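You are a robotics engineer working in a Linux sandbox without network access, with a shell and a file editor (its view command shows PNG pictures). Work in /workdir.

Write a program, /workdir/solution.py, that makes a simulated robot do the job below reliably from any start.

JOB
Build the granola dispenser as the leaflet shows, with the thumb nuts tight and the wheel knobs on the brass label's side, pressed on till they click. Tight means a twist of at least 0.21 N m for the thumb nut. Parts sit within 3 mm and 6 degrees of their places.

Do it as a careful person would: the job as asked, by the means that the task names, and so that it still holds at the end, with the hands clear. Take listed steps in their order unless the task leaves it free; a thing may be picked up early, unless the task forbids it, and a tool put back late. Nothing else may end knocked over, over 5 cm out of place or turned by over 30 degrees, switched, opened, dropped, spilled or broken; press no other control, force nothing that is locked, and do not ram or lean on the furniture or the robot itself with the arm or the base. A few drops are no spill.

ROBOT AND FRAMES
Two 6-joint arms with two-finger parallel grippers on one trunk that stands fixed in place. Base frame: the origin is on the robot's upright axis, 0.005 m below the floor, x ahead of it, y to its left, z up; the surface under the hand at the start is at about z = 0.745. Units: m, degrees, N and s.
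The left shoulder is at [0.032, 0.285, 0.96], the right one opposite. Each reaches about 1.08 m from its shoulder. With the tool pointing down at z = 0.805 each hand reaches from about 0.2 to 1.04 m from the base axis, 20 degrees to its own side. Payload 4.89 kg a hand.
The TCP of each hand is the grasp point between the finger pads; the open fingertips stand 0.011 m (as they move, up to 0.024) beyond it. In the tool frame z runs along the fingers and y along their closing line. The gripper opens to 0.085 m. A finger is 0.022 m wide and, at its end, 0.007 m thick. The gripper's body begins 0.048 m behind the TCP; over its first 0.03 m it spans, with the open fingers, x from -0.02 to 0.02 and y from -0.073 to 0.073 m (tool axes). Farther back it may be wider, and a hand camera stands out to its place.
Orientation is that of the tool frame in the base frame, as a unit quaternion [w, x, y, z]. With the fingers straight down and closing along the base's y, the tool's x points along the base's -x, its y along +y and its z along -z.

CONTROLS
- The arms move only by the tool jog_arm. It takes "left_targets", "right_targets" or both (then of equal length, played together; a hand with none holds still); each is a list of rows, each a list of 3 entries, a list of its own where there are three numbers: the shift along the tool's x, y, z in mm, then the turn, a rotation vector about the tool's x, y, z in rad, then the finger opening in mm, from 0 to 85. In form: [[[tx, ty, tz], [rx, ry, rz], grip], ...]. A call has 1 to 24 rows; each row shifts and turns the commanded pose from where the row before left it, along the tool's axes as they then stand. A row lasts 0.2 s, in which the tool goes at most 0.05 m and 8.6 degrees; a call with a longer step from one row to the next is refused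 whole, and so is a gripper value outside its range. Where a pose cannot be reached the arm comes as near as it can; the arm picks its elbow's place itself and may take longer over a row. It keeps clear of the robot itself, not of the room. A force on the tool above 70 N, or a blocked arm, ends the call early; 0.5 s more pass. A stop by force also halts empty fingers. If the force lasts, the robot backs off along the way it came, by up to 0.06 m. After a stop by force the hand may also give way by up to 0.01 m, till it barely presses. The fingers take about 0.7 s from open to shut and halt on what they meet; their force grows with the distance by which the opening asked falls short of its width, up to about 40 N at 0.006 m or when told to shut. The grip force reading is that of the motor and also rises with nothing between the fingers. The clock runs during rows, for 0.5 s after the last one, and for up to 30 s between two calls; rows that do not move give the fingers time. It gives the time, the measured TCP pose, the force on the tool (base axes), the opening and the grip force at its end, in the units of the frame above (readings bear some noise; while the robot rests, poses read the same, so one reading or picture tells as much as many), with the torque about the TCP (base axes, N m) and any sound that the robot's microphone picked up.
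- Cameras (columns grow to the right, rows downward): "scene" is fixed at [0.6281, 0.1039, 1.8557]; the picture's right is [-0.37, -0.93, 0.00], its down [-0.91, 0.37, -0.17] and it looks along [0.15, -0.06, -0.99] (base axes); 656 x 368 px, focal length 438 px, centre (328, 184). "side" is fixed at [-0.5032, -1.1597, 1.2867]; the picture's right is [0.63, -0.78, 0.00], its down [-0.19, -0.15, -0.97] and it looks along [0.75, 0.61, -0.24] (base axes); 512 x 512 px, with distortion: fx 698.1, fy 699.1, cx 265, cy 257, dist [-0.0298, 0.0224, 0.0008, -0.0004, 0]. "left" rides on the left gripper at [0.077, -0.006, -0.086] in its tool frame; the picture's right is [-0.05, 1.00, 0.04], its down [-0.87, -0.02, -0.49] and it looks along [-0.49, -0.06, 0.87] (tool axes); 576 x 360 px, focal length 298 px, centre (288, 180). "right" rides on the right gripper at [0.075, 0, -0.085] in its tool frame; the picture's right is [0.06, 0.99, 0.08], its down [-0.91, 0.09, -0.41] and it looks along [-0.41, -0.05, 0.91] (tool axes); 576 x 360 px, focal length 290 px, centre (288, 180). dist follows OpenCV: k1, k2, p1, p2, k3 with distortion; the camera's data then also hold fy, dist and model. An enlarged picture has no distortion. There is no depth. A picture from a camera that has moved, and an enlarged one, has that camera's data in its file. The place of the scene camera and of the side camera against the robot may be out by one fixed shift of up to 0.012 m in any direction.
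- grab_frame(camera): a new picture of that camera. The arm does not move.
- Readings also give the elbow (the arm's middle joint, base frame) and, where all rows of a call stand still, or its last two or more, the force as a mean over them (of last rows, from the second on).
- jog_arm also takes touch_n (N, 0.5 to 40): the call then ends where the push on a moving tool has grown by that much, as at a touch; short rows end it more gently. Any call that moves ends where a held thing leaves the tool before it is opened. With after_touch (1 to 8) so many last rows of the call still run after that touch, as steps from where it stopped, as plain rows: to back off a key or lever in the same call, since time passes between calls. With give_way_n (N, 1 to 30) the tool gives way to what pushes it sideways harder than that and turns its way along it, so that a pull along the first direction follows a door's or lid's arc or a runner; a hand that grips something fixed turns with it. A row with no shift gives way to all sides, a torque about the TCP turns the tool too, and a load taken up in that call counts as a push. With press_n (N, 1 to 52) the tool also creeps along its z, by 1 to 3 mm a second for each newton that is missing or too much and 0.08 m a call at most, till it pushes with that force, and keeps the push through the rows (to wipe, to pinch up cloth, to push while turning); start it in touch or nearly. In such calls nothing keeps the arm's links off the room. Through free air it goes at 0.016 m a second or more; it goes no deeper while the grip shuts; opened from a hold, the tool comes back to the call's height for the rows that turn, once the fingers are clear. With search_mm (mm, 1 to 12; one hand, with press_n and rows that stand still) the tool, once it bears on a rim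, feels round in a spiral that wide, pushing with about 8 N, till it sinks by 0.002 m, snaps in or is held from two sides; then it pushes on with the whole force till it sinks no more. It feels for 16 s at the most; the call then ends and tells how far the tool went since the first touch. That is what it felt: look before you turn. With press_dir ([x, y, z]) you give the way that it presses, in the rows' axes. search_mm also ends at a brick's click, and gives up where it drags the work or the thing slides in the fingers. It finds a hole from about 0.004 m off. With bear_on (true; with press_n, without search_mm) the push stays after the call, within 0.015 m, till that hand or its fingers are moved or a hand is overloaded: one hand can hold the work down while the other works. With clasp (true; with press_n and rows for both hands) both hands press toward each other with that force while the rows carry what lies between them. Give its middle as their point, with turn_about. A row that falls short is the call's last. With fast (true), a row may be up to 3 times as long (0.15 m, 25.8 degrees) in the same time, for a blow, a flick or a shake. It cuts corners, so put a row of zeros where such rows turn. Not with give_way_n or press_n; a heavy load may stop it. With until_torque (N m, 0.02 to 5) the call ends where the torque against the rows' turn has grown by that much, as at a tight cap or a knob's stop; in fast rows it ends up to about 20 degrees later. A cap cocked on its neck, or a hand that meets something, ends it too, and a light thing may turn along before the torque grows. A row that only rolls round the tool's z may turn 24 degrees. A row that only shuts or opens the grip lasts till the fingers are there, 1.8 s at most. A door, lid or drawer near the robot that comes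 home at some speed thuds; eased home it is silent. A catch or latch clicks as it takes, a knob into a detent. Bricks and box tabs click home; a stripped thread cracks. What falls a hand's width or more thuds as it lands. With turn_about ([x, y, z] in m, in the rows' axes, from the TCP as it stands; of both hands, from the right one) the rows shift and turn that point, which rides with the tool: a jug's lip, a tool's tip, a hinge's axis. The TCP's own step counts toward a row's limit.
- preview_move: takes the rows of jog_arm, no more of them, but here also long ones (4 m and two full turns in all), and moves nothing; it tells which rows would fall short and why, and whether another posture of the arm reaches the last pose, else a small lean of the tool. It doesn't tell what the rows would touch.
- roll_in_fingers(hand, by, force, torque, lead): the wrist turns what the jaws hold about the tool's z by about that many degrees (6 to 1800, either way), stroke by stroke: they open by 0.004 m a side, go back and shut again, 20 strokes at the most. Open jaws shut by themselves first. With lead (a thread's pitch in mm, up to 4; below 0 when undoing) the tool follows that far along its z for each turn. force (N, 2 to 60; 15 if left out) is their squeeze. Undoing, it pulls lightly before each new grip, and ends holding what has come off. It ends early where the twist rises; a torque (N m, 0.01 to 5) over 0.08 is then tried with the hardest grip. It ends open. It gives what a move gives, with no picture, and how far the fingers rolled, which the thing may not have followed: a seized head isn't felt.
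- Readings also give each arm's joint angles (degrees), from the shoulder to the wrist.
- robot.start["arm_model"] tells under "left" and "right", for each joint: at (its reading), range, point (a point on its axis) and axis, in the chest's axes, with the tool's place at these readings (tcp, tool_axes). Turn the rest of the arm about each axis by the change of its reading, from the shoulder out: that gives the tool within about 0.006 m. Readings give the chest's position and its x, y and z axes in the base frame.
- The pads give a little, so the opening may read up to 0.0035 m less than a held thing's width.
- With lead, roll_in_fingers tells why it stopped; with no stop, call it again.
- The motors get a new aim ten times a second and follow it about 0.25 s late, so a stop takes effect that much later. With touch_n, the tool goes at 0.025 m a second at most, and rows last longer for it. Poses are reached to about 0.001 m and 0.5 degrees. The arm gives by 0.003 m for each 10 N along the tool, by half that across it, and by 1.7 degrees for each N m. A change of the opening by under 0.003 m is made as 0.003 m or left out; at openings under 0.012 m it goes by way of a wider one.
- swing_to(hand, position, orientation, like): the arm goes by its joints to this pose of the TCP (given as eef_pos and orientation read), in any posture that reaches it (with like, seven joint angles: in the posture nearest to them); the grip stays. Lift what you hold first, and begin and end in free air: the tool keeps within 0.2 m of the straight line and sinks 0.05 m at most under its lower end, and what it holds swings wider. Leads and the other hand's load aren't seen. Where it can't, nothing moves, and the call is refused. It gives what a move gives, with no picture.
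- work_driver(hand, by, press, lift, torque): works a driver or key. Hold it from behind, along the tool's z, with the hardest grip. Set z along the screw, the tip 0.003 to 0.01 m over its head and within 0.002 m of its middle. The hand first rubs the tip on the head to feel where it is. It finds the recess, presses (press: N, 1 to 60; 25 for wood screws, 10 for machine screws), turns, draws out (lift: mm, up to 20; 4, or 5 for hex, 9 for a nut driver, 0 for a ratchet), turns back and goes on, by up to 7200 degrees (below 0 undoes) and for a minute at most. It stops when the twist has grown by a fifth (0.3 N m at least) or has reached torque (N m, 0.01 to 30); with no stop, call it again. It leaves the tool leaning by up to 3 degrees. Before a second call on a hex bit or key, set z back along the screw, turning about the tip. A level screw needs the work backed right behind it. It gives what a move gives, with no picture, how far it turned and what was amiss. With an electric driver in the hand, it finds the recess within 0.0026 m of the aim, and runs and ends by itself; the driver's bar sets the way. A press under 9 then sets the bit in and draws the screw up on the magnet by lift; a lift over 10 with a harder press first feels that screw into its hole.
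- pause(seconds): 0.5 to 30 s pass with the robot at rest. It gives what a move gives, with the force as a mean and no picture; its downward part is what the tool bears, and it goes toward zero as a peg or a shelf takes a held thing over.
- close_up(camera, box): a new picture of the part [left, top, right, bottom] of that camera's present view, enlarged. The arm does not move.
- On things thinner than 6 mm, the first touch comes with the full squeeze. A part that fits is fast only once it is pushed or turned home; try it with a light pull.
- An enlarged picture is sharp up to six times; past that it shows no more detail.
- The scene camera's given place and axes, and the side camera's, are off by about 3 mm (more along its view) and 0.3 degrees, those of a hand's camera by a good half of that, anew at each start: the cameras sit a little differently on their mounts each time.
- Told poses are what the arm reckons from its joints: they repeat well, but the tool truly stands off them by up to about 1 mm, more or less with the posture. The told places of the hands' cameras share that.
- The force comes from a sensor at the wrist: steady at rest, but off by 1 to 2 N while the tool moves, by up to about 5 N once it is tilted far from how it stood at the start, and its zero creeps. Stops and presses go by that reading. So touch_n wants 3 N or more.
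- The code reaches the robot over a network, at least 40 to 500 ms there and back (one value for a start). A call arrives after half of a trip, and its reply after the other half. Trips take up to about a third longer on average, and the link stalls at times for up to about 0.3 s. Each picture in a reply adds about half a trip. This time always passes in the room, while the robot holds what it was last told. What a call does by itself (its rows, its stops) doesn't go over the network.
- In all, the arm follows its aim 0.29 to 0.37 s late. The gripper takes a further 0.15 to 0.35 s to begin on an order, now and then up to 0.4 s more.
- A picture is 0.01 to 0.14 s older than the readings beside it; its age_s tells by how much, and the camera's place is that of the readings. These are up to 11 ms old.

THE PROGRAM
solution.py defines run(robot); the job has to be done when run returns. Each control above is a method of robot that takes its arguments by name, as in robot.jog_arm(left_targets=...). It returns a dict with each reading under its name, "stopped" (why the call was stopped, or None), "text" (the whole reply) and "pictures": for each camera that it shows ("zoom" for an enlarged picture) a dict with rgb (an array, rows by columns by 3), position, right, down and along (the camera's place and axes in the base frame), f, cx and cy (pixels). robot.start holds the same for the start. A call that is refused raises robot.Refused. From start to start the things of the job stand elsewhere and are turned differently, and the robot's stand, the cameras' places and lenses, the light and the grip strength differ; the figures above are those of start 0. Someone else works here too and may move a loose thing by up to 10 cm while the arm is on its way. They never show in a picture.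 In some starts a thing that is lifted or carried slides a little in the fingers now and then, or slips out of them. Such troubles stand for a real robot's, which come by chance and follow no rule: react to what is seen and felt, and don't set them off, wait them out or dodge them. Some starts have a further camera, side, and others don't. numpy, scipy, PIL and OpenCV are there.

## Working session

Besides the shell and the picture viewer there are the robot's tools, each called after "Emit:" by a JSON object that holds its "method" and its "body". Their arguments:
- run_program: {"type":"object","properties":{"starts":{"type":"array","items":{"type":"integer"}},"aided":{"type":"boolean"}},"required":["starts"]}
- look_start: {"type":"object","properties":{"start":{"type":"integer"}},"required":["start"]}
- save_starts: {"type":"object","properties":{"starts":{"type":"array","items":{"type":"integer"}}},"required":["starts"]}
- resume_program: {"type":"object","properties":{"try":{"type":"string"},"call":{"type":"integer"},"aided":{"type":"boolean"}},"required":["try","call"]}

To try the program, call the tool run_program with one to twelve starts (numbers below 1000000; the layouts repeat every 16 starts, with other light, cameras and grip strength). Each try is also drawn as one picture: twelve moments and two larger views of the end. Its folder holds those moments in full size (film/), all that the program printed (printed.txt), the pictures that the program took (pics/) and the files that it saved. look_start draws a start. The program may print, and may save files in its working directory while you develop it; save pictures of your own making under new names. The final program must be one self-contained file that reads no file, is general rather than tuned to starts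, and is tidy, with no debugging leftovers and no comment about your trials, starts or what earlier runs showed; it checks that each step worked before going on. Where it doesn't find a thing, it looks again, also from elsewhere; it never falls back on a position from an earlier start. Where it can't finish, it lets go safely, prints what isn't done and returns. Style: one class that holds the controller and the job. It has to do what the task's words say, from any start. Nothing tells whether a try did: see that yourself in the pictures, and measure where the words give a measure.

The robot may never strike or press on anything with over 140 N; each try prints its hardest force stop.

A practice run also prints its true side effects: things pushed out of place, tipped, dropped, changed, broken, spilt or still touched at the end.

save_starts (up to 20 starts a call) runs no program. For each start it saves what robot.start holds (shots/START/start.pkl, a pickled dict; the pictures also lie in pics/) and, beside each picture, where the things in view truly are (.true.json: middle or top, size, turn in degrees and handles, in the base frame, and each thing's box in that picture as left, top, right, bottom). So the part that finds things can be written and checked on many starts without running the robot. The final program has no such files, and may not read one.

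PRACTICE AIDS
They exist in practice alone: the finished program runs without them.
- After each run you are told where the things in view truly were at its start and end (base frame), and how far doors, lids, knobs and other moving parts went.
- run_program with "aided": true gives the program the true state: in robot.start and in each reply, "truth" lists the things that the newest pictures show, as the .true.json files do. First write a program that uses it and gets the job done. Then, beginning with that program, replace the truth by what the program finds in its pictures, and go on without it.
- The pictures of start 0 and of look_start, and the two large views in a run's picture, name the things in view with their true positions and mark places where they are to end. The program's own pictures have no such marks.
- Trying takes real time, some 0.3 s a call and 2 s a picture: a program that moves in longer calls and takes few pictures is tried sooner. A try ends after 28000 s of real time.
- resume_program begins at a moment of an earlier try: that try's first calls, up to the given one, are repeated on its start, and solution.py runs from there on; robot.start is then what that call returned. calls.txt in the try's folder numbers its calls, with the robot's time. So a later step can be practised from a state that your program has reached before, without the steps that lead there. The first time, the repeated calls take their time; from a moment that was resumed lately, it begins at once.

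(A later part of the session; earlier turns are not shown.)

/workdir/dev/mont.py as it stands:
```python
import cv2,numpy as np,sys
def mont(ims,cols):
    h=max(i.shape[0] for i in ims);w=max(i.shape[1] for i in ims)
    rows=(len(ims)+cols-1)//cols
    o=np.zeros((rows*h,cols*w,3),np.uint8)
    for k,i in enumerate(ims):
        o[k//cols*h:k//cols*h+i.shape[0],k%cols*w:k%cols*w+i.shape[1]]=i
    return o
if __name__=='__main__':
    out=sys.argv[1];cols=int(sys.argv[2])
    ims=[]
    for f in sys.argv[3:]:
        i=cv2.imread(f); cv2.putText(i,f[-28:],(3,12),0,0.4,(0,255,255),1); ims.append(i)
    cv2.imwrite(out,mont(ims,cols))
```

Emit:
{"method": "run_program", "body": {"starts": [0,1,2,19,5,6,7,8,9,10,13,30], "aided": true}}

```text
start 0: the program ran to its end; ended at 79 s after 52 calls; force stops 0; side effects: none; picture: runs/021_start0/film.png
truly, at the start (base frame, m): granola dispenser base middle [0.87, -0.111, 0.795], turned 166.0 degrees; bridge plate middle [0.654, -0.132, 0.75], turned -108.0 degrees; crumb dish middle [0.775, 0.147, 0.753], turned -113.0 degrees; granola chute middle [1.089, 0.275, 0.781], turned 21.0 degrees; portion wheel middle [0.838, 0.241, 0.763], turned -118.0 degrees; granola hopper middle [1.011, 0.121, 0.8], turned 37.0 degrees; hopper lid middle [0.801, -0.488, 0.758], turned -43.0 degrees; crumb dish middle [0.753, -0.276, 0.753], turned -79.0 degrees; granola chute middle [0.573, -0.447, 0.781], turned -141.0 degrees; portion wheel middle [0.871, 0.126, 0.763], turned 168.0 degrees; granola hopper middle [0.671, -0.525, 0.8], turned 70.0 degrees; hopper lid middle [1.001, -0.276, 0.758], turned 178.0 degrees; thumb nut middle [0.912, 0.335, 0.752], turned -67.0 degrees; wheel knob middle [0.775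, 0.23, 0.756], turned 77.0 degrees; thumb nut middle [0.571, -0.356, 0.752], turned -83.0 degrees; wheel knob middle [0.9, -0.498, 0.756], turned 172.0 degrees
truly, at the end (base frame, m): granola dispenser base middle [0.87, -0.111, 0.795], turned 166.0 degrees; bridge plate middle [0.654, -0.132, 0.75], turned -108.0 degrees; crumb dish middle [0.775, 0.147, 0.753], turned -113.0 degrees; granola chute middle [1.089, 0.275, 0.781], turned 21.0 degrees; portion wheel middle [0.838, 0.241, 0.763], turned -118.0 degrees; granola hopper middle [1.011, 0.121, 0.8], turned 37.0 degrees; hopper lid middle [0.801, -0.488, 0.758], turned -43.0 degrees; crumb dish middle [0.753, -0.276, 0.753], turned -79.0 degrees; granola chute middle [0.573, -0.447, 0.781], turned -141.0 degrees; portion wheel middle [0.871, 0.126, 0.763], turned 168.0 degrees; granola hopper middle [0.671, -0.525, 0.8], turned 70.0 degrees; hopper lid middle [1.001, -0.276, 0.758], turned 178.0 degrees; thumb nut middle [0.912, 0.335, 0.752], turned -67.0 degrees; wheel knob middle [0.775, 0.23, 0.756], turned 77.0 degrees; thumb nut middle [0.571, -0.356, 0.752], turned -83.0 degrees; wheel knob middle [0.9, -0.498, 0.756], turned 172.0 degrees
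scale err 0.0051 table err 0.3 [-0.7 0.1 0.3 | 0.01 -0.01 -0.30]
right [-1.01 16.95 71.29 96.95 89.85 -1.  ]
left [-7.26 17.5  70.43 91.85 89.5  -7.24]
78.5

start 1: the program ran to its end; ended at 56 s after 43 calls; force stops 0; side effects: none; picture: runs/021_start1/film.png
truly, at the start (base frame, m): granola dispenser base middle [0.883, -0.054, 0.793], turned -105.0 degrees; bridge plate middle [0.74, -0.011, 0.746], turned 73.0 degrees; crumb dish middle [0.903, 0.182, 0.749], turned 18.0 degrees; granola chute middle [0.961, 0.373, 0.778], turned 135.0 degrees; portion wheel middle [0.775, 0.384, 0.76], turned -125.0 degrees; granola hopper middle [0.97, 0.277, 0.799], turned 101.0 degrees; hopper lid middle [0.747, 0.476, 0.754], turned -83.0 degrees; crumb dish middle [0.651, -0.442, 0.749], turned -64.0 degrees; granola chute middle [0.904, -0.311, 0.778], turned 43.0 degrees; portion wheel middle [0.741, -0.352, 0.76], turned -100.0 degrees; granola hopper middle [1.063, -0.117, 0.799], turned 60.0 degrees; hopper lid middle [0.797, -0.458, 0.754], turned 103.0 degrees; thumb nut middle [0.935, 0.444, 0.748], turned -5.0 degrees; wheel knob middle [0.743, 0.166, 0.753], turned -108.0 degrees; thumb nut middle [0.801, -0.289, 0.748], turned 1.0 degrees; wheel knob middle [0.698, -0.301, 0.753], turned -33.0 degrees
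truly, at the end (base frame, m): granola dispenser base middle [0.883, -0.054, 0.793], turned -105.0 degrees; bridge plate middle [0.74, -0.011, 0.746], turned 73.0 degrees; crumb dish middle [0.903, 0.182, 0.749], turned 18.0 degrees; granola chute middle [0.961, 0.373, 0.778], turned 135.0 degrees; portion wheel middle [0.775, 0.384, 0.76], turned -125.0 degrees; granola hopper middle [0.97, 0.277, 0.799], turned 101.0 degrees; hopper lid middle [0.747, 0.476, 0.754], turned -83.0 degrees; crumb dish middle [0.651, -0.442, 0.749], turned -64.0 degrees; granola chute middle [0.904, -0.311, 0.778], turned 43.0 degrees; portion wheel middle [0.741, -0.352, 0.76], turned -100.0 degrees; granola hopper middle [1.063, -0.117, 0.799], turned 60.0 degrees; hopper lid middle [0.797, -0.458, 0.754], turned 103.0 degrees; thumb nut middle [0.935, 0.444, 0.748], turned -5.0 degrees; wheel knob middle [0.743, 0.166, 0.753], turned -108.0 degrees; thumb nut middle [0.801, -0.289, 0.748], turned 1.0 degrees; wheel knob middle [0.698, -0.301, 0.753], turned -33.0 degrees
scale err 0.0013 table err -1.1 [-2.1 0.0 -1.1 | 0.00 0.02 -0.06]
no view of face 1
right [-5.86 18.15 69.19 91.44 89.58 -5.84]
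left [-1.22 18.69 68.84 93.17 89.88 -1.21]
54.0

start 2: the program ran to its end; ended at 58 s after 45 calls; force stops 0; side effects: none; picture: runs/021_start2/film.png
truly, at the start (base frame, m): granola dispenser base middle [0.904, 0.167, 0.795], turned 76.0 degrees; bridge plate middle [0.667, 0.039, 0.748], turned -62.0 degrees; crumb dish middle [0.615, 0.279, 0.751], turned 0.0 degrees; granola chute middle [0.849, 0.526, 0.78], turned 75.0 degrees; portion wheel middle [0.724, 0.598, 0.762], turned -152.0 degrees; granola hopper middle [0.586, 0.504, 0.8], turned 112.0 degrees; hopper lid middle [0.993, -0.147, 0.756], turned 4.0 degrees; crumb dish middle [0.807, -0.031, 0.751], turned 106.0 degrees; granola chute middle [0.717, -0.327, 0.78], turned -118.0 degrees; portion wheel middle [0.751, -0.173, 0.762], turned -95.0 degrees; granola hopper middle [0.891, -0.336, 0.8], turned 109.0 degrees; hopper lid middle [0.708, 0.465, 0.756], turned -1.0 degrees; thumb nut middle [0.914, -0.048, 0.751], turned 29.0 degrees; wheel knob middle [0.663, 0.403, 0.755], turned 154.0 degrees; thumb nut middle [0.679, -0.25, 0.751], turned 20.0 degrees; wheel knob middle [0.743, 0.14, 0.755], turned 38.0 degrees
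truly, at the end (base frame, m): granola dispenser base middle [0.904, 0.167, 0.795], turned 76.0 degrees; bridge plate middle [0.667, 0.039, 0.748], turned -62.0 degrees; crumb dish middle [0.615, 0.279, 0.751], turned 0.0 degrees; granola chute middle [0.849, 0.526, 0.78], turned 75.0 degrees; portion wheel middle [0.724, 0.598, 0.762], turned -152.0 degrees; granola hopper middle [0.586, 0.504, 0.8], turned 112.0 degrees; hopper lid middle [0.993, -0.147, 0.756], turned 4.0 degrees; crumb dish middle [0.807, -0.031, 0.751], turned 106.0 degrees; granola chute middle [0.717, -0.327, 0.78], turned -118.0 degrees; portion wheel middle [0.751, -0.173, 0.762], turned -95.0 degrees; granola hopper middle [0.891, -0.336, 0.8], turned 109.0 degrees; hopper lid middle [0.708, 0.465, 0.756], turned -1.0 degrees; thumb nut middle [0.914, -0.048, 0.751], turned 29.0 degrees; wheel knob middle [0.663, 0.403, 0.755], turned 154.0 degrees; thumb nut middle [0.679, -0.25, 0.751], turned 20.0 degrees; wheel knob middle [0.743, 0.14, 0.755], turned 38.0 degrees
scale err 0.0041 table err -0.3 [-0.4 1.1 -0.3 | 0.01 -0.00 -0.58]
no view of face 0
left [-2.95 18.38 69.37 92.12 89.78 -2.94]
right [ -8.02  14.55  75.32 102.13  88.29  -7.84]
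56.3

start 19: the program ran to its end; ended at 75 s after 45 calls; force stops 0; side effects: none; picture: runs/021_start19/film.png
truly, at the start (base frame, m): granola dispenser base middle [0.941, -0.336, 0.786], turned 0.0 degrees; bridge plate middle [0.721, -0.189, 0.738], turned -100.0 degrees; crumb dish middle [0.742, 0.03, 0.741], turned -24.0 degrees; granola chute middle [0.964, -0.19, 0.771], turned -5.0 degrees; portion wheel middle [0.917, 0.089, 0.752], turned -128.0 degrees; granola hopper middle [0.919, -0.087, 0.792], turned -159.0 degrees; hopper lid middle [0.907, 0.225, 0.747], turned -25.0 degrees; crumb dish middle [0.635, -0.518, 0.741], turned -147.0 degrees; granola chute middle [0.586, -0.637, 0.771], turned 87.0 degrees; portion wheel middle [0.72, -0.617, 0.752], turned -72.0 degrees; granola hopper middle [0.935, -0.629, 0.792], turned -68.0 degrees; hopper lid middle [0.785, -0.508, 0.747], turned 18.0 degrees; thumb nut middle [0.818, 0.024, 0.741], turned -55.0 degrees; wheel knob middle [0.727, -0.675, 0.745], turned -124.0 degrees; thumb nut middle [0.934, -0.762, 0.741], turned 49.0 degrees; wheel knob middle [0.825, -0.058, 0.745], turned -71.0 degrees
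truly, at the end (base frame, m): granola dispenser base middle [0.941, -0.336, 0.786], turned 0.0 degrees; bridge plate middle [0.721, -0.189, 0.738], turned -100.0 degrees; crumb dish middle [0.742, 0.03, 0.741], turned -24.0 degrees; granola chute middle [0.964, -0.19, 0.771], turned -5.0 degrees; portion wheel middle [0.917, 0.089, 0.752], turned -128.0 degrees; granola hopper middle [0.919, -0.087, 0.792], turned -159.0 degrees; hopper lid middle [0.907, 0.225, 0.747], turned -25.0 degrees; crumb dish middle [0.635, -0.518, 0.741], turned -147.0 degrees; granola chute middle [0.586, -0.637, 0.771], turned 87.0 degrees; portion wheel middle [0.72, -0.617, 0.752], turned -72.0 degrees; granola hopper middle [0.935, -0.629, 0.792], turned -68.0 degrees; hopper lid middle [0.785, -0.508, 0.747], turned 18.0 degrees; thumb nut middle [0.818, 0.024, 0.741], turned -55.0 degrees; wheel knob middle [0.727, -0.675, 0.745], turned -124.0 degrees; thumb nut middle [0.934, -0.762, 0.741], turned 49.0 degrees; wheel knob middle [0.825, -0.058, 0.745], turned -71.0 degrees
scale err -0.0258 table err 10.3 [0.3 -1.0 10.3 | -0.00 -0.01 -0.37]
right [ -3.52  14.53  76.03 103.11  89.23  -3.43]
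left [-6.12 16.76 73.24 98.5  89.09 -6.05]
71.5

start 5: the program ran to its end; ended at 75 s after 45 calls; force stops 0; side effects: none; picture: runs/021_start5/film.png
truly, at the start (base frame, m): granola dispenser base middle [0.84, 0.025, 0.786], turned -64.0 degrees; bridge plate middle [0.667, 0.006, 0.738], turned -84.0 degrees; crumb dish middle [0.776, 0.292, 0.741], turned -3.0 degrees; granola chute middle [0.684, 0.207, 0.77], turned 75.0 degrees; portion wheel middle [0.7, 0.529, 0.752], turned 131.0 degrees; granola hopper middle [0.909, 0.28, 0.791], turned 122.0 degrees; hopper lid middle [0.652, 0.372, 0.746], turned 131.0 degrees; crumb dish middle [0.98, -0.229, 0.741], turned 97.0 degrees; granola chute middle [1.036, -0.351, 0.77], turned 160.0 degrees; portion wheel middle [0.813, -0.305, 0.752], turned -85.0 degrees; granola hopper middle [0.982, 0.064, 0.791], turned 49.0 degrees; hopper lid middle [0.802, -0.22, 0.746], turned -75.0 degrees; thumb nut middle [0.586, 0.292, 0.74], turned 110.0 degrees; wheel knob middle [0.659, -0.298, 0.745], turned -88.0 degrees; thumb nut middle [0.583, 0.226, 0.74], turned -51.0 degrees; wheel knob middle [0.739, -0.424, 0.745], turned 169.0 degrees
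truly, at the end (base frame, m): granola dispenser base middle [0.84, 0.025, 0.786], turned -64.0 degrees; bridge plate middle [0.667, 0.006, 0.738], turned -84.0 degrees; crumb dish middle [0.776, 0.292, 0.741], turned -3.0 degrees; granola chute middle [0.684, 0.207, 0.77], turned 75.0 degrees; portion wheel middle [0.7, 0.529, 0.752], turned 131.0 degrees; granola hopper middle [0.909, 0.28, 0.791], turned 122.0 degrees; hopper lid middle [0.652, 0.372, 0.746], turned 131.0 degrees; crumb dish middle [0.98, -0.229, 0.741], turned 97.0 degrees; granola chute middle [1.036, -0.351, 0.77], turned 160.0 degrees; portion wheel middle [0.813, -0.305, 0.752], turned -85.0 degrees; granola hopper middle [0.982, 0.064, 0.791], turned 49.0 degrees; hopper lid middle [0.802, -0.22, 0.746], turned -75.0 degrees; thumb nut middle [0.586, 0.292, 0.74], turned 110.0 degrees; wheel knob middle [0.659, -0.298, 0.745], turned -88.0 degrees; thumb nut middle [0.583, 0.226, 0.74], turned -51.0 degrees; wheel knob middle [0.739, -0.424, 0.745], turned 169.0 degrees
scale err -0.0000 table err -0.2 [0.3 -0.2 -0.2 | 0.00 -0.01 0.27]
left [-1.19 19.38 69.76 93.23 89.91 -1.19]
right [ -3.16  15.15  75.36 101.79  89.38  -3.09]
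71.4

start 6: the program ran to its end; ended at 83 s after 44 calls; force stops 0; side effects: none; picture: runs/021_start6/film.png
truly, at the start (base frame, m): granola dispenser base middle [0.924, 0.031, 0.801], turned 176.0 degrees; bridge plate middle [0.68, 0.022, 0.755], turned -103.0 degrees; crumb dish middle [0.767, 0.47, 0.758], turned 63.0 degrees; granola chute middle [0.634, 0.418, 0.786], turned -124.0 degrees; portion wheel middle [0.74, 0.339, 0.768], turned -109.0 degrees; granola hopper middle [0.892, 0.251, 0.807], turned 10.0 degrees; hopper lid middle [0.757, 0.245, 0.763], turned -150.0 degrees; crumb dish middle [0.695, -0.312, 0.758], turned 31.0 degrees; granola chute middle [0.844, -0.438, 0.786], turned 81.0 degrees; portion wheel middle [0.787, -0.266, 0.768], turned -93.0 degrees; granola hopper middle [1.055, -0.187, 0.807], turned -64.0 degrees; hopper lid middle [0.914, -0.184, 0.763], turned -165.0 degrees; thumb nut middle [0.675, 0.505, 0.757], turned -177.0 degrees; wheel knob middle [0.66, -0.207, 0.761], turned 106.0 degrees; thumb nut middle [0.923, 0.408, 0.757], turned -61.0 degrees; wheel knob middle [0.642, -0.524, 0.761], turned 46.0 degrees
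truly, at the end (base frame, m): granola dispenser base middle [0.924, 0.031, 0.801], turned 176.0 degrees; bridge plate middle [0.68, 0.022, 0.755], turned -103.0 degrees; crumb dish middle [0.767, 0.47, 0.758], turned 63.0 degrees; granola chute middle [0.634, 0.418, 0.786], turned -124.0 degrees; portion wheel middle [0.74, 0.339, 0.768], turned -109.0 degrees; granola hopper middle [0.892, 0.251, 0.807], turned 10.0 degrees; hopper lid middle [0.757, 0.245, 0.763], turned -150.0 degrees; crumb dish middle [0.695, -0.312, 0.758], turned 31.0 degrees; granola chute middle [0.844, -0.438, 0.786], turned 81.0 degrees; portion wheel middle [0.787, -0.266, 0.768], turned -93.0 degrees; granola hopper middle [1.055, -0.187, 0.807], turned -64.0 degrees; hopper lid middle [0.914, -0.184, 0.763], turned -165.0 degrees; thumb nut middle [0.675, 0.505, 0.757], turned -177.0 degrees; wheel knob middle [0.66, -0.207, 0.761], turned 106.0 degrees; thumb nut middle [0.923, 0.408, 0.757], turned -61.0 degrees; wheel knob middle [0.642, -0.524, 0.761], turned 46.0 degrees
scale err 0.0003 table err -0.6 [0.7 0.5 -0.6 | 0.01 -0.02 -0.14]
right [-3.18 17.24 69.34 93.63 89.61 -3.15]
left [-1.5  16.84 70.97 97.44 89.75 -1.48]
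80.4

start 7: the program ran to its end; ended at 56 s after 46 calls; force stops 0; side effects: none; picture: runs/021_start7/film.png
truly, at the start (base frame, m): granola dispenser base middle [0.817, 0.15, 0.799], turned -79.0 degrees; bridge plate middle [0.654, 0.105, 0.752], turned -69.0 degrees; crumb dish middle [0.616, 0.385, 0.755], turned -31.0 degrees; granola chute middle [0.782, 0.493, 0.784], turned -138.0 degrees; portion wheel middle [0.722, 0.387, 0.766], turned -79.0 degrees; granola hopper middle [0.905, 0.315, 0.804], turned -46.0 degrees; hopper lid middle [0.733, 0.611, 0.76], turned -89.0 degrees; crumb dish middle [0.916, -0.095, 0.755], turned 155.0 degrees; granola chute middle [0.998, -0.163, 0.784], turned 51.0 degrees; portion wheel middle [0.88, -0.242, 0.766], turned -110.0 degrees; granola hopper middle [1.055, 0.011, 0.804], turned -159.0 degrees; hopper lid middle [1.013, 0.197, 0.76], turned -24.0 degrees; thumb nut middle [0.803, 0.383, 0.755], turned 105.0 degrees; wheel knob middle [0.817, -0.259, 0.759], turned 179.0 degrees; thumb nut middle [0.587, 0.46, 0.755], turned -120.0 degrees; wheel knob middle [0.797, -0.084, 0.759], turned 73.0 degrees
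truly, at the end (base frame, m): granola dispenser base middle [0.817, 0.15, 0.799], turned -79.0 degrees; bridge plate middle [0.654, 0.105, 0.752], turned -69.0 degrees; crumb dish middle [0.616, 0.385, 0.755], turned -31.0 degrees; granola chute middle [0.782, 0.493, 0.784], turned -138.0 degrees; portion wheel middle [0.722, 0.387, 0.766], turned -79.0 degrees; granola hopper middle [0.905, 0.315, 0.804], turned -46.0 degrees; hopper lid middle [0.733, 0.611, 0.76], turned -89.0 degrees; crumb dish middle [0.916, -0.095, 0.755], turned 155.0 degrees; granola chute middle [0.998, -0.163, 0.784], turned 51.0 degrees; portion wheel middle [0.88, -0.242, 0.766], turned -110.0 degrees; granola hopper middle [1.055, 0.011, 0.804], turned -159.0 degrees; hopper lid middle [1.013, 0.197, 0.76], turned -24.0 degrees; thumb nut middle [0.803, 0.383, 0.755], turned 105.0 degrees; wheel knob middle [0.817, -0.259, 0.759], turned 179.0 degrees; thumb nut middle [0.587, 0.46, 0.755], turned -120.0 degrees; wheel knob middle [0.797, -0.084, 0.759], turned 73.0 degrees
scale err 0.0012 table err -1.3 [0.9 -0.7 -1.3 | 0.01 0.01 -0.15]
left [-1.85 18.73 68.26 93.18 89.8  -1.84]
right [-2.02 18.18 68.55 91.76 89.82 -2.02]
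55.1

start 8: the program ran to its end; ended at 67 s after 46 calls; force stops 0; side effects: none; picture: runs/021_start8/film.png
truly, at the start (base frame, m): granola dispenser base middle [0.834, 0.053, 0.796], turned -72.0 degrees; bridge plate middle [0.651, -0.156, 0.75], turned 71.0 degrees; crumb dish middle [0.69, 0.339, 0.753], turned 80.0 degrees; granola chute middle [0.955, 0.206, 0.781], turned -135.0 degrees; portion wheel middle [0.825, 0.339, 0.763], turned -106.0 degrees; granola hopper middle [0.786, 0.23, 0.801], turned -159.0 degrees; hopper lid middle [0.772, -0.3, 0.758], turned 4.0 degrees; crumb dish middle [0.634, -0.379, 0.753], turned 48.0 degrees; granola chute middle [0.865, -0.278, 0.781], turned -83.0 degrees; portion wheel middle [0.639, 0.097, 0.763], turned -77.0 degrees; granola hopper middle [0.967, -0.109, 0.801], turned 1.0 degrees; hopper lid middle [0.771, -0.175, 0.758], turned -118.0 degrees; thumb nut middle [0.914, 0.343, 0.752], turned -37.0 degrees; wheel knob middle [0.924, -0.42, 0.757], turned -121.0 degrees; thumb nut middle [0.679, 0.255, 0.752], turned 18.0 degrees; wheel knob middle [0.975, -0.29, 0.757], turned -143.0 degrees
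truly, at the end (base frame, m): granola dispenser base middle [0.834, 0.053, 0.796], turned -72.0 degrees; bridge plate middle [0.651, -0.156, 0.75], turned 71.0 degrees; crumb dish middle [0.69, 0.339, 0.753], turned 80.0 degrees; granola chute middle [0.955, 0.206, 0.781], turned -135.0 degrees; portion wheel middle [0.825, 0.339, 0.763], turned -106.0 degrees; granola hopper middle [0.786, 0.23, 0.801], turned -159.0 degrees; hopper lid middle [0.772, -0.3, 0.758], turned 4.0 degrees; crumb dish middle [0.634, -0.379, 0.753], turned 48.0 degrees; granola chute middle [0.865, -0.278, 0.781], turned -83.0 degrees; portion wheel middle [0.639, 0.097, 0.763], turned -77.0 degrees; granola hopper middle [0.967, -0.109, 0.801], turned 1.0 degrees; hopper lid middle [0.771, -0.175, 0.758], turned -118.0 degrees; thumb nut middle [0.914, 0.343, 0.752], turned -37.0 degrees; wheel knob middle [0.924, -0.42, 0.757], turned -121.0 degrees; thumb nut middle [0.679, 0.255, 0.752], turned 18.0 degrees; wheel knob middle [0.975, -0.29, 0.757], turned -143.0 degrees
scale err -0.0003 table err 0.6 [0.9 1.2 0.6 | -0.00 0.01 0.25]
left [ -1.24  16.19  72.38 100.26  89.75  -1.22]
right [ -3.34  14.93  73.81 100.17  89.34  -3.28]
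66.0

start 9: the program ran to its end; ended at 66 s after 48 calls; force stops 0; side effects: none; picture: runs/021_start9/film.png
truly, at the start (base frame, m): granola dispenser base middle [0.956, 0.328, 0.783], turned -168.0 degrees; bridge plate middle [0.68, 0.185, 0.735], turned -78.0 degrees; crumb dish middle [0.827, 0.765, 0.738], turned -143.0 degrees; granola chute middle [0.923, 0.641, 0.768], turned -57.0 degrees; portion wheel middle [1.007, 0.074, 0.749], turned -83.0 degrees; granola hopper middle [0.939, 0.53, 0.788], turned -57.0 degrees; hopper lid middle [0.881, 0.01, 0.743], turned -135.0 degrees; crumb dish middle [0.964, -0.183, 0.738], turned -174.0 degrees; granola chute middle [0.75, -0.165, 0.768], turned 64.0 degrees; portion wheel middle [0.662, 0.51, 0.749], turned 107.0 degrees; granola hopper middle [0.838, 0.137, 0.788], turned 89.0 degrees; hopper lid middle [0.813, 0.584, 0.743], turned 154.0 degrees; thumb nut middle [0.775, 0.435, 0.738], turned 6.0 degrees; wheel knob middle [0.84, 0.462, 0.742], turned -28.0 degrees; thumb nut middle [0.83, -0.232, 0.738], turned 145.0 degrees; wheel knob middle [0.794, -0.064, 0.742], turned -147.0 degrees
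truly, at the end (base frame, m): granola dispenser base middle [0.956, 0.328, 0.783], turned -168.0 degrees; bridge plate middle [0.68, 0.185, 0.735], turned -78.0 degrees; crumb dish middle [0.827, 0.765, 0.738], turned -143.0 degrees; granola chute middle [0.923, 0.641, 0.768], turned -57.0 degrees; portion wheel middle [1.007, 0.074, 0.749], turned -83.0 degrees; granola hopper middle [0.939, 0.53, 0.788], turned -57.0 degrees; hopper lid middle [0.881, 0.01, 0.743], turned -135.0 degrees; crumb dish middle [0.964, -0.183, 0.738], turned -174.0 degrees; granola chute middle [0.75, -0.165, 0.768], turned 64.0 degrees; portion wheel middle [0.662, 0.51, 0.749], turned 107.0 degrees; granola hopper middle [0.838, 0.137, 0.788], turned 89.0 degrees; hopper lid middle [0.813, 0.584, 0.743], turned 154.0 degrees; thumb nut middle [0.775, 0.435, 0.738], turned 6.0 degrees; wheel knob middle [0.84, 0.462, 0.742], turned -28.0 degrees; thumb nut middle [0.83, -0.232, 0.738], turned 145.0 degrees; wheel knob middle [0.794, -0.064, 0.742], turned -147.0 degrees
scale err 0.0013 table err 0.1 [-0.7 -0.3 0.1 | 0.01 0.00 -0.23]
left [ -2.33  17.14  73.62 100.85  89.59  -2.3 ]
right [-3.31 17.95 71.72 96.68 89.6  -3.29]
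64.1

start 10: the program ran to its end; ended at 67 s after 43 calls; force stops 0; side effects: none; picture: runs/021_start10/film.png
truly, at the start (base frame, m): granola dispenser base middle [0.825, 0.025, 0.785], turned -100.0 degrees; bridge plate middle [0.661, 0.004, 0.739], turned -75.0 degrees; crumb dish middle [0.68, 0.233, 0.742], turned -85.0 degrees; granola chute middle [0.947, 0.197, 0.77], turned 153.0 degrees; portion wheel middle [0.945, -0.197, 0.752], turned 66.0 degrees; granola hopper middle [0.855, 0.375, 0.79], turned 167.0 degrees; hopper lid middle [0.642, 0.362, 0.747], turned 11.0 degrees; crumb dish middle [0.744, -0.186, 0.742], turned -88.0 degrees; granola chute middle [1.082, -0.308, 0.77], turned 63.0 degrees; portion wheel middle [0.824, -0.324, 0.752], turned -69.0 degrees; granola hopper middle [1.066, -0.146, 0.79], turned 153.0 degrees; hopper lid middle [0.977, 0.0, 0.747], turned -75.0 degrees; thumb nut middle [0.72, 0.467, 0.741], turned 51.0 degrees; wheel knob middle [0.773, 0.325, 0.745], turned 43.0 degrees; thumb nut middle [0.74, -0.35, 0.741], turned 145.0 degrees; wheel knob middle [0.804, -0.389, 0.745], turned -67.0 degrees
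truly, at the end (base frame, m): granola dispenser base middle [0.825, 0.025, 0.785], turned -100.0 degrees; bridge plate middle [0.661, 0.004, 0.739], turned -75.0 degrees; crumb dish middle [0.68, 0.233, 0.742], turned -85.0 degrees; granola chute middle [0.947, 0.197, 0.77], turned 153.0 degrees; portion wheel middle [0.945, -0.197, 0.752], turned 66.0 degrees; granola hopper middle [0.855, 0.375, 0.79], turned 167.0 degrees; hopper lid middle [0.642, 0.362, 0.747], turned 11.0 degrees; crumb dish middle [0.744, -0.186, 0.742], turned -88.0 degrees; granola chute middle [1.082, -0.308, 0.77], turned 63.0 degrees; portion wheel middle [0.824, -0.324, 0.752], turned -69.0 degrees; granola hopper middle [1.066, -0.146, 0.79], turned 153.0 degrees; hopper lid middle [0.977, 0.0, 0.747], turned -75.0 degrees; thumb nut middle [0.72, 0.467, 0.741], turned 51.0 degrees; wheel knob middle [0.773, 0.325, 0.745], turned 43.0 degrees; thumb nut middle [0.74, -0.35, 0.741], turned 145.0 degrees; wheel knob middle [0.804, -0.389, 0.745], turned -67.0 degrees
scale err 0.0001 table err -0.6 [1.5 -0.3 -0.6 | 0.00 -0.00 -0.15]
no view of face 1
left [ -5.07  15.21  75.76 102.9   88.95  -4.96]
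right [-0.56 16.39 73.52 99.95 89.9  -0.55]
64.1

start 13: the program ran to its end; ended at 103 s after 53 calls; force stops 0; side effects: none; picture: runs/021_start13/film.png
truly, at the start (base frame, m): granola dispenser base middle [0.907, 0.144, 0.79], turned 17.0 degrees; bridge plate middle [0.665, 0.142, 0.744], turned -73.0 degrees; crumb dish middle [0.596, 0.449, 0.747], turned -73.0 degrees; granola chute middle [0.874, 0.616, 0.776], turned 160.0 degrees; portion wheel middle [0.786, 0.531, 0.757], turned -109.0 degrees; granola hopper middle [0.861, 0.428, 0.796], turned -85.0 degrees; hopper lid middle [0.768, 0.273, 0.752], turned -162.0 degrees; crumb dish middle [0.736, -0.053, 0.747], turned 161.0 degrees; granola chute middle [1.072, -0.11, 0.776], turned 37.0 degrees; portion wheel middle [1.001, -0.101, 0.757], turned -32.0 degrees; granola hopper middle [0.934, -0.033, 0.796], turned 17.0 degrees; hopper lid middle [0.956, -0.264, 0.752], turned -15.0 degrees; thumb nut middle [0.658, 0.572, 0.746], turned -15.0 degrees; wheel knob middle [0.748, 0.431, 0.751], turned -106.0 degrees; thumb nut middle [0.772, -0.242, 0.746], turned -116.0 degrees; wheel knob middle [0.785, -0.355, 0.751], turned -72.0 degrees
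truly, at the end (base frame, m): granola dispenser base middle [0.907, 0.144, 0.79], turned 17.0 degrees; bridge plate middle [0.665, 0.142, 0.744], turned -73.0 degrees; crumb dish middle [0.596, 0.449, 0.747], turned -73.0 degrees; granola chute middle [0.874, 0.616, 0.776], turned 160.0 degrees; portion wheel middle [0.786, 0.531, 0.757], turned -109.0 degrees; granola hopper middle [0.861, 0.428, 0.796], turned -85.0 degrees; hopper lid middle [0.768, 0.273, 0.752], turned -162.0 degrees; crumb dish middle [0.736, -0.053, 0.747], turned 161.0 degrees; granola chute middle [1.072, -0.11, 0.776], turned 37.0 degrees; portion wheel middle [1.001, -0.101, 0.757], turned -32.0 degrees; granola hopper middle [0.934, -0.033, 0.796], turned 17.0 degrees; hopper lid middle [0.956, -0.264, 0.752], turned -15.0 degrees; thumb nut middle [0.658, 0.572, 0.746], turned -15.0 degrees; wheel knob middle [0.748, 0.431, 0.751], turned -106.0 degrees; thumb nut middle [0.772, -0.242, 0.746], turned -116.0 degrees; wheel knob middle [0.785, -0.355, 0.751], turned -72.0 degrees
scale err -0.0017 table err 0.2 [-0.7 0.1 0.2 | 0.00 0.01 -0.29]
left [-5.02 18.47 69.01 90.43 89.74 -5.01]
right [-1.81 18.23 69.9  95.66 89.76 -1.8 ]
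100.1

start 30: the program ran to its end; ended at 84 s after 50 calls; force stops 0; side effects: none; picture: runs/021_start30/film.png
truly, at the start (base frame, m): granola dispenser base middle [0.908, 0.148, 0.785], turned 168.0 degrees; bridge plate middle [0.662, 0.089, 0.738], turned -85.0 degrees; crumb dish middle [0.806, 0.306, 0.741], turned -81.0 degrees; granola chute middle [0.901, 0.338, 0.77], turned 55.0 degrees; portion wheel middle [0.614, 0.418, 0.751], turned -87.0 degrees; granola hopper middle [0.857, 0.465, 0.791], turned -117.0 degrees; hopper lid middle [0.595, 0.525, 0.746], turned 45.0 degrees; crumb dish middle [0.757, -0.319, 0.741], turned 152.0 degrees; granola chute middle [0.891, -0.336, 0.77], turned 176.0 degrees; portion wheel middle [0.812, -0.146, 0.751], turned -33.0 degrees; granola hopper middle [1.058, -0.173, 0.791], turned 77.0 degrees; hopper lid middle [0.696, -0.139, 0.746], turned 174.0 degrees; thumb nut middle [0.723, -0.239, 0.74], turned -122.0 degrees; wheel knob middle [0.66, 0.287, 0.745], turned -14.0 degrees; thumb nut middle [0.807, 0.572, 0.74], turned -173.0 degrees; wheel knob middle [0.771, -0.061, 0.745], turned -179.0 degrees
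truly, at the end (base frame, m): granola dispenser base middle [0.908, 0.148, 0.785], turned 168.0 degrees; bridge plate middle [0.662, 0.089, 0.738], turned -85.0 degrees; crumb dish middle [0.806, 0.306, 0.741], turned -81.0 degrees; granola chute middle [0.901, 0.338, 0.77], turned 55.0 degrees; portion wheel middle [0.614, 0.418, 0.751], turned -87.0 degrees; granola hopper middle [0.857, 0.465, 0.791], turned -117.0 degrees; hopper lid middle [0.595, 0.525, 0.746], turned 45.0 degrees; crumb dish middle [0.757, -0.319, 0.741], turned 152.0 degrees; granola chute middle [0.891, -0.336, 0.77], turned 176.0 degrees; portion wheel middle [0.812, -0.146, 0.751], turned -33.0 degrees; granola hopper middle [1.058, -0.173, 0.791], turned 77.0 degrees; hopper lid middle [0.696, -0.139, 0.746], turned 174.0 degrees; thumb nut middle [0.723, -0.239, 0.74], turned -122.0 degrees; wheel knob middle [0.66, 0.287, 0.745], turned -14.0 degrees; thumb nut middle [0.807, 0.572, 0.74], turned -173.0 degrees; wheel knob middle [0.771, -0.061, 0.745], turned -179.0 degrees
scale err -0.0001 table err -1.0 [-0.6 0.4 -1.0 | 0.01 0.01 0.48]
right [-7.87 16.36 73.32 95.96 89.13 -7.82]
left [-4.03 16.62 73.44 96.91 89.52 -4.01]
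81.5
```

```bash
cd /workdir && ls runs/021_start19/; grep -E "fit|lens" runs/021_start19/log.txt | cut -c1-200; grep -h "fit bridge \[.*,.*\]" runs/021_*/log.txt | cut -c1-50; grep -h "fit pads" runs/021_*/log.txt | cut -c18-34 | tr '\n' ' '; python3 dev/mont.py /tmp/o.png 2 runs/021_start19/f_*bridge.jpg
```

```text
calls.txt
ck_0045.txt
f_0001_001_pads.jpg
f_0004_002_pads.jpg
f_0023_003_pads.jpg
f_0024_004_bridge.jpg
f_0024_005_bridge.jpg
f_0026_006_bridge.jpg
f_0028_007_bridge.jpg
film
film.png
log.txt
pics
printed.txt
solution.py
survey.pkl
   # fit pads [1] share 0.90 [642.9 84.4 1001.0 | -179.99 -0.12 180.00] x [-0.33 -0.07 -0.19  0.   -0.   -0.  ] doubt [0.12 0.06 0.18 0.17 0.17 0.17]
   # lens [0.9 -1.3 -2.8 | -0.00 0.00 0.00]
   # fit pads [4] share 0.93 [528.1 -391.5 1039.7 | 180.00 -0.00 -180.00] x [-0.05  0.14  0.05 -0.   -0.    0.  ] doubt [0.11 0.07 0.16 0.17 0.17 0.17]
   # lens [1.4 1.7 -0.9 | -0.00 -0.00 -0.00]
   # fit pads [23] share 0.93 [750.6 -172.1 1030.1 | -179.82 -4.53 -160.67] x [-0.61  0.26  0.59 -0.    0.    0.  ] doubt [0.1  0.06 0.15 0.17 0.17 0.17]
   # lens [1.4 1.7 -0.9 | -0.00 -0.00 -0.00]
   # fit bridge [24] share 0.88 [719.9 -189.0 742.7 | -0.00 0.00 -100.39] x [0.23 0.18 2.74 0.   0.   4.52] doubt [0.07 0.11 0.39 0.86 0.87 0.88]
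   # fit bridge [24, 26, 28] share 0.45 [719.9 -189.1 743.3 | -0.00 -0.01 -100.37] x [ 0.14 -0.    0.6  -0.01 -0.17  0.32] doubt [0.12 0.07 0.19 1.   0.92 0.71]
   # fit bridge [25, 27, 29] share 0.65 [654.3 -13
   # fit bridge [24, 26, 28] share 0.64 [739.4 -13
   # fit bridge [24, 26, 28] share 0.90 [661.1 2.4
   # fit bridge [26, 28, 30] share 0.86 [664.9 142
   # fit bridge [24, 26, 28] share 0.45 [719.9 -18
   # fit bridge [26, 28, 30] share 0.82 [667.8 39.
   # fit bridge [26, 28, 30] share 0.84 [662.3 89.
   # fit bridge [24, 26, 28] share 0.88 [666.8 5.7
   # fit bridge [20, 22, 24] share 0.91 [680.3 21.
   # fit bridge [24, 26, 28] share 0.93 [653.7 103
   # fit bridge [22, 24, 26] share 0.89 [650.1 -15
   # fit bridge [27, 29, 31] share 0.83 [679.6 185
 share 0.88 [650.  share 0.84 [568. ] share 0.89 [670  share 0.88 [514.  share 0.83 [605. ] share 0.84 [729  share 0.96 [647.  share 0.91 [632. ] share 0.96 [700  share 0.90 [556.  share 0.90 [553. ] share 0.84 [687  share 0.90 [642.  share 0.93 [528. ] share 0.93 [750  share 0.85 [564.  share 0.87 [687. ] share 0.85 [683  share 0.94 [667.  share 0.86 [596. ] share 0.92 [684  share 0.94 [656.  share 0.88 [617. ] share 0.92 [675  share 0.90 [646.  share 0.91 [520. ] share 0.89 [697  share 0.93 [556.  share 0.87 [556. ] share 0.87 [675  share 0.94 [693.  share 0.94 [672. ] share 0.91 [678  share 0.83 [473.  share 0.88 [561. ] share 0.89 [709 
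```

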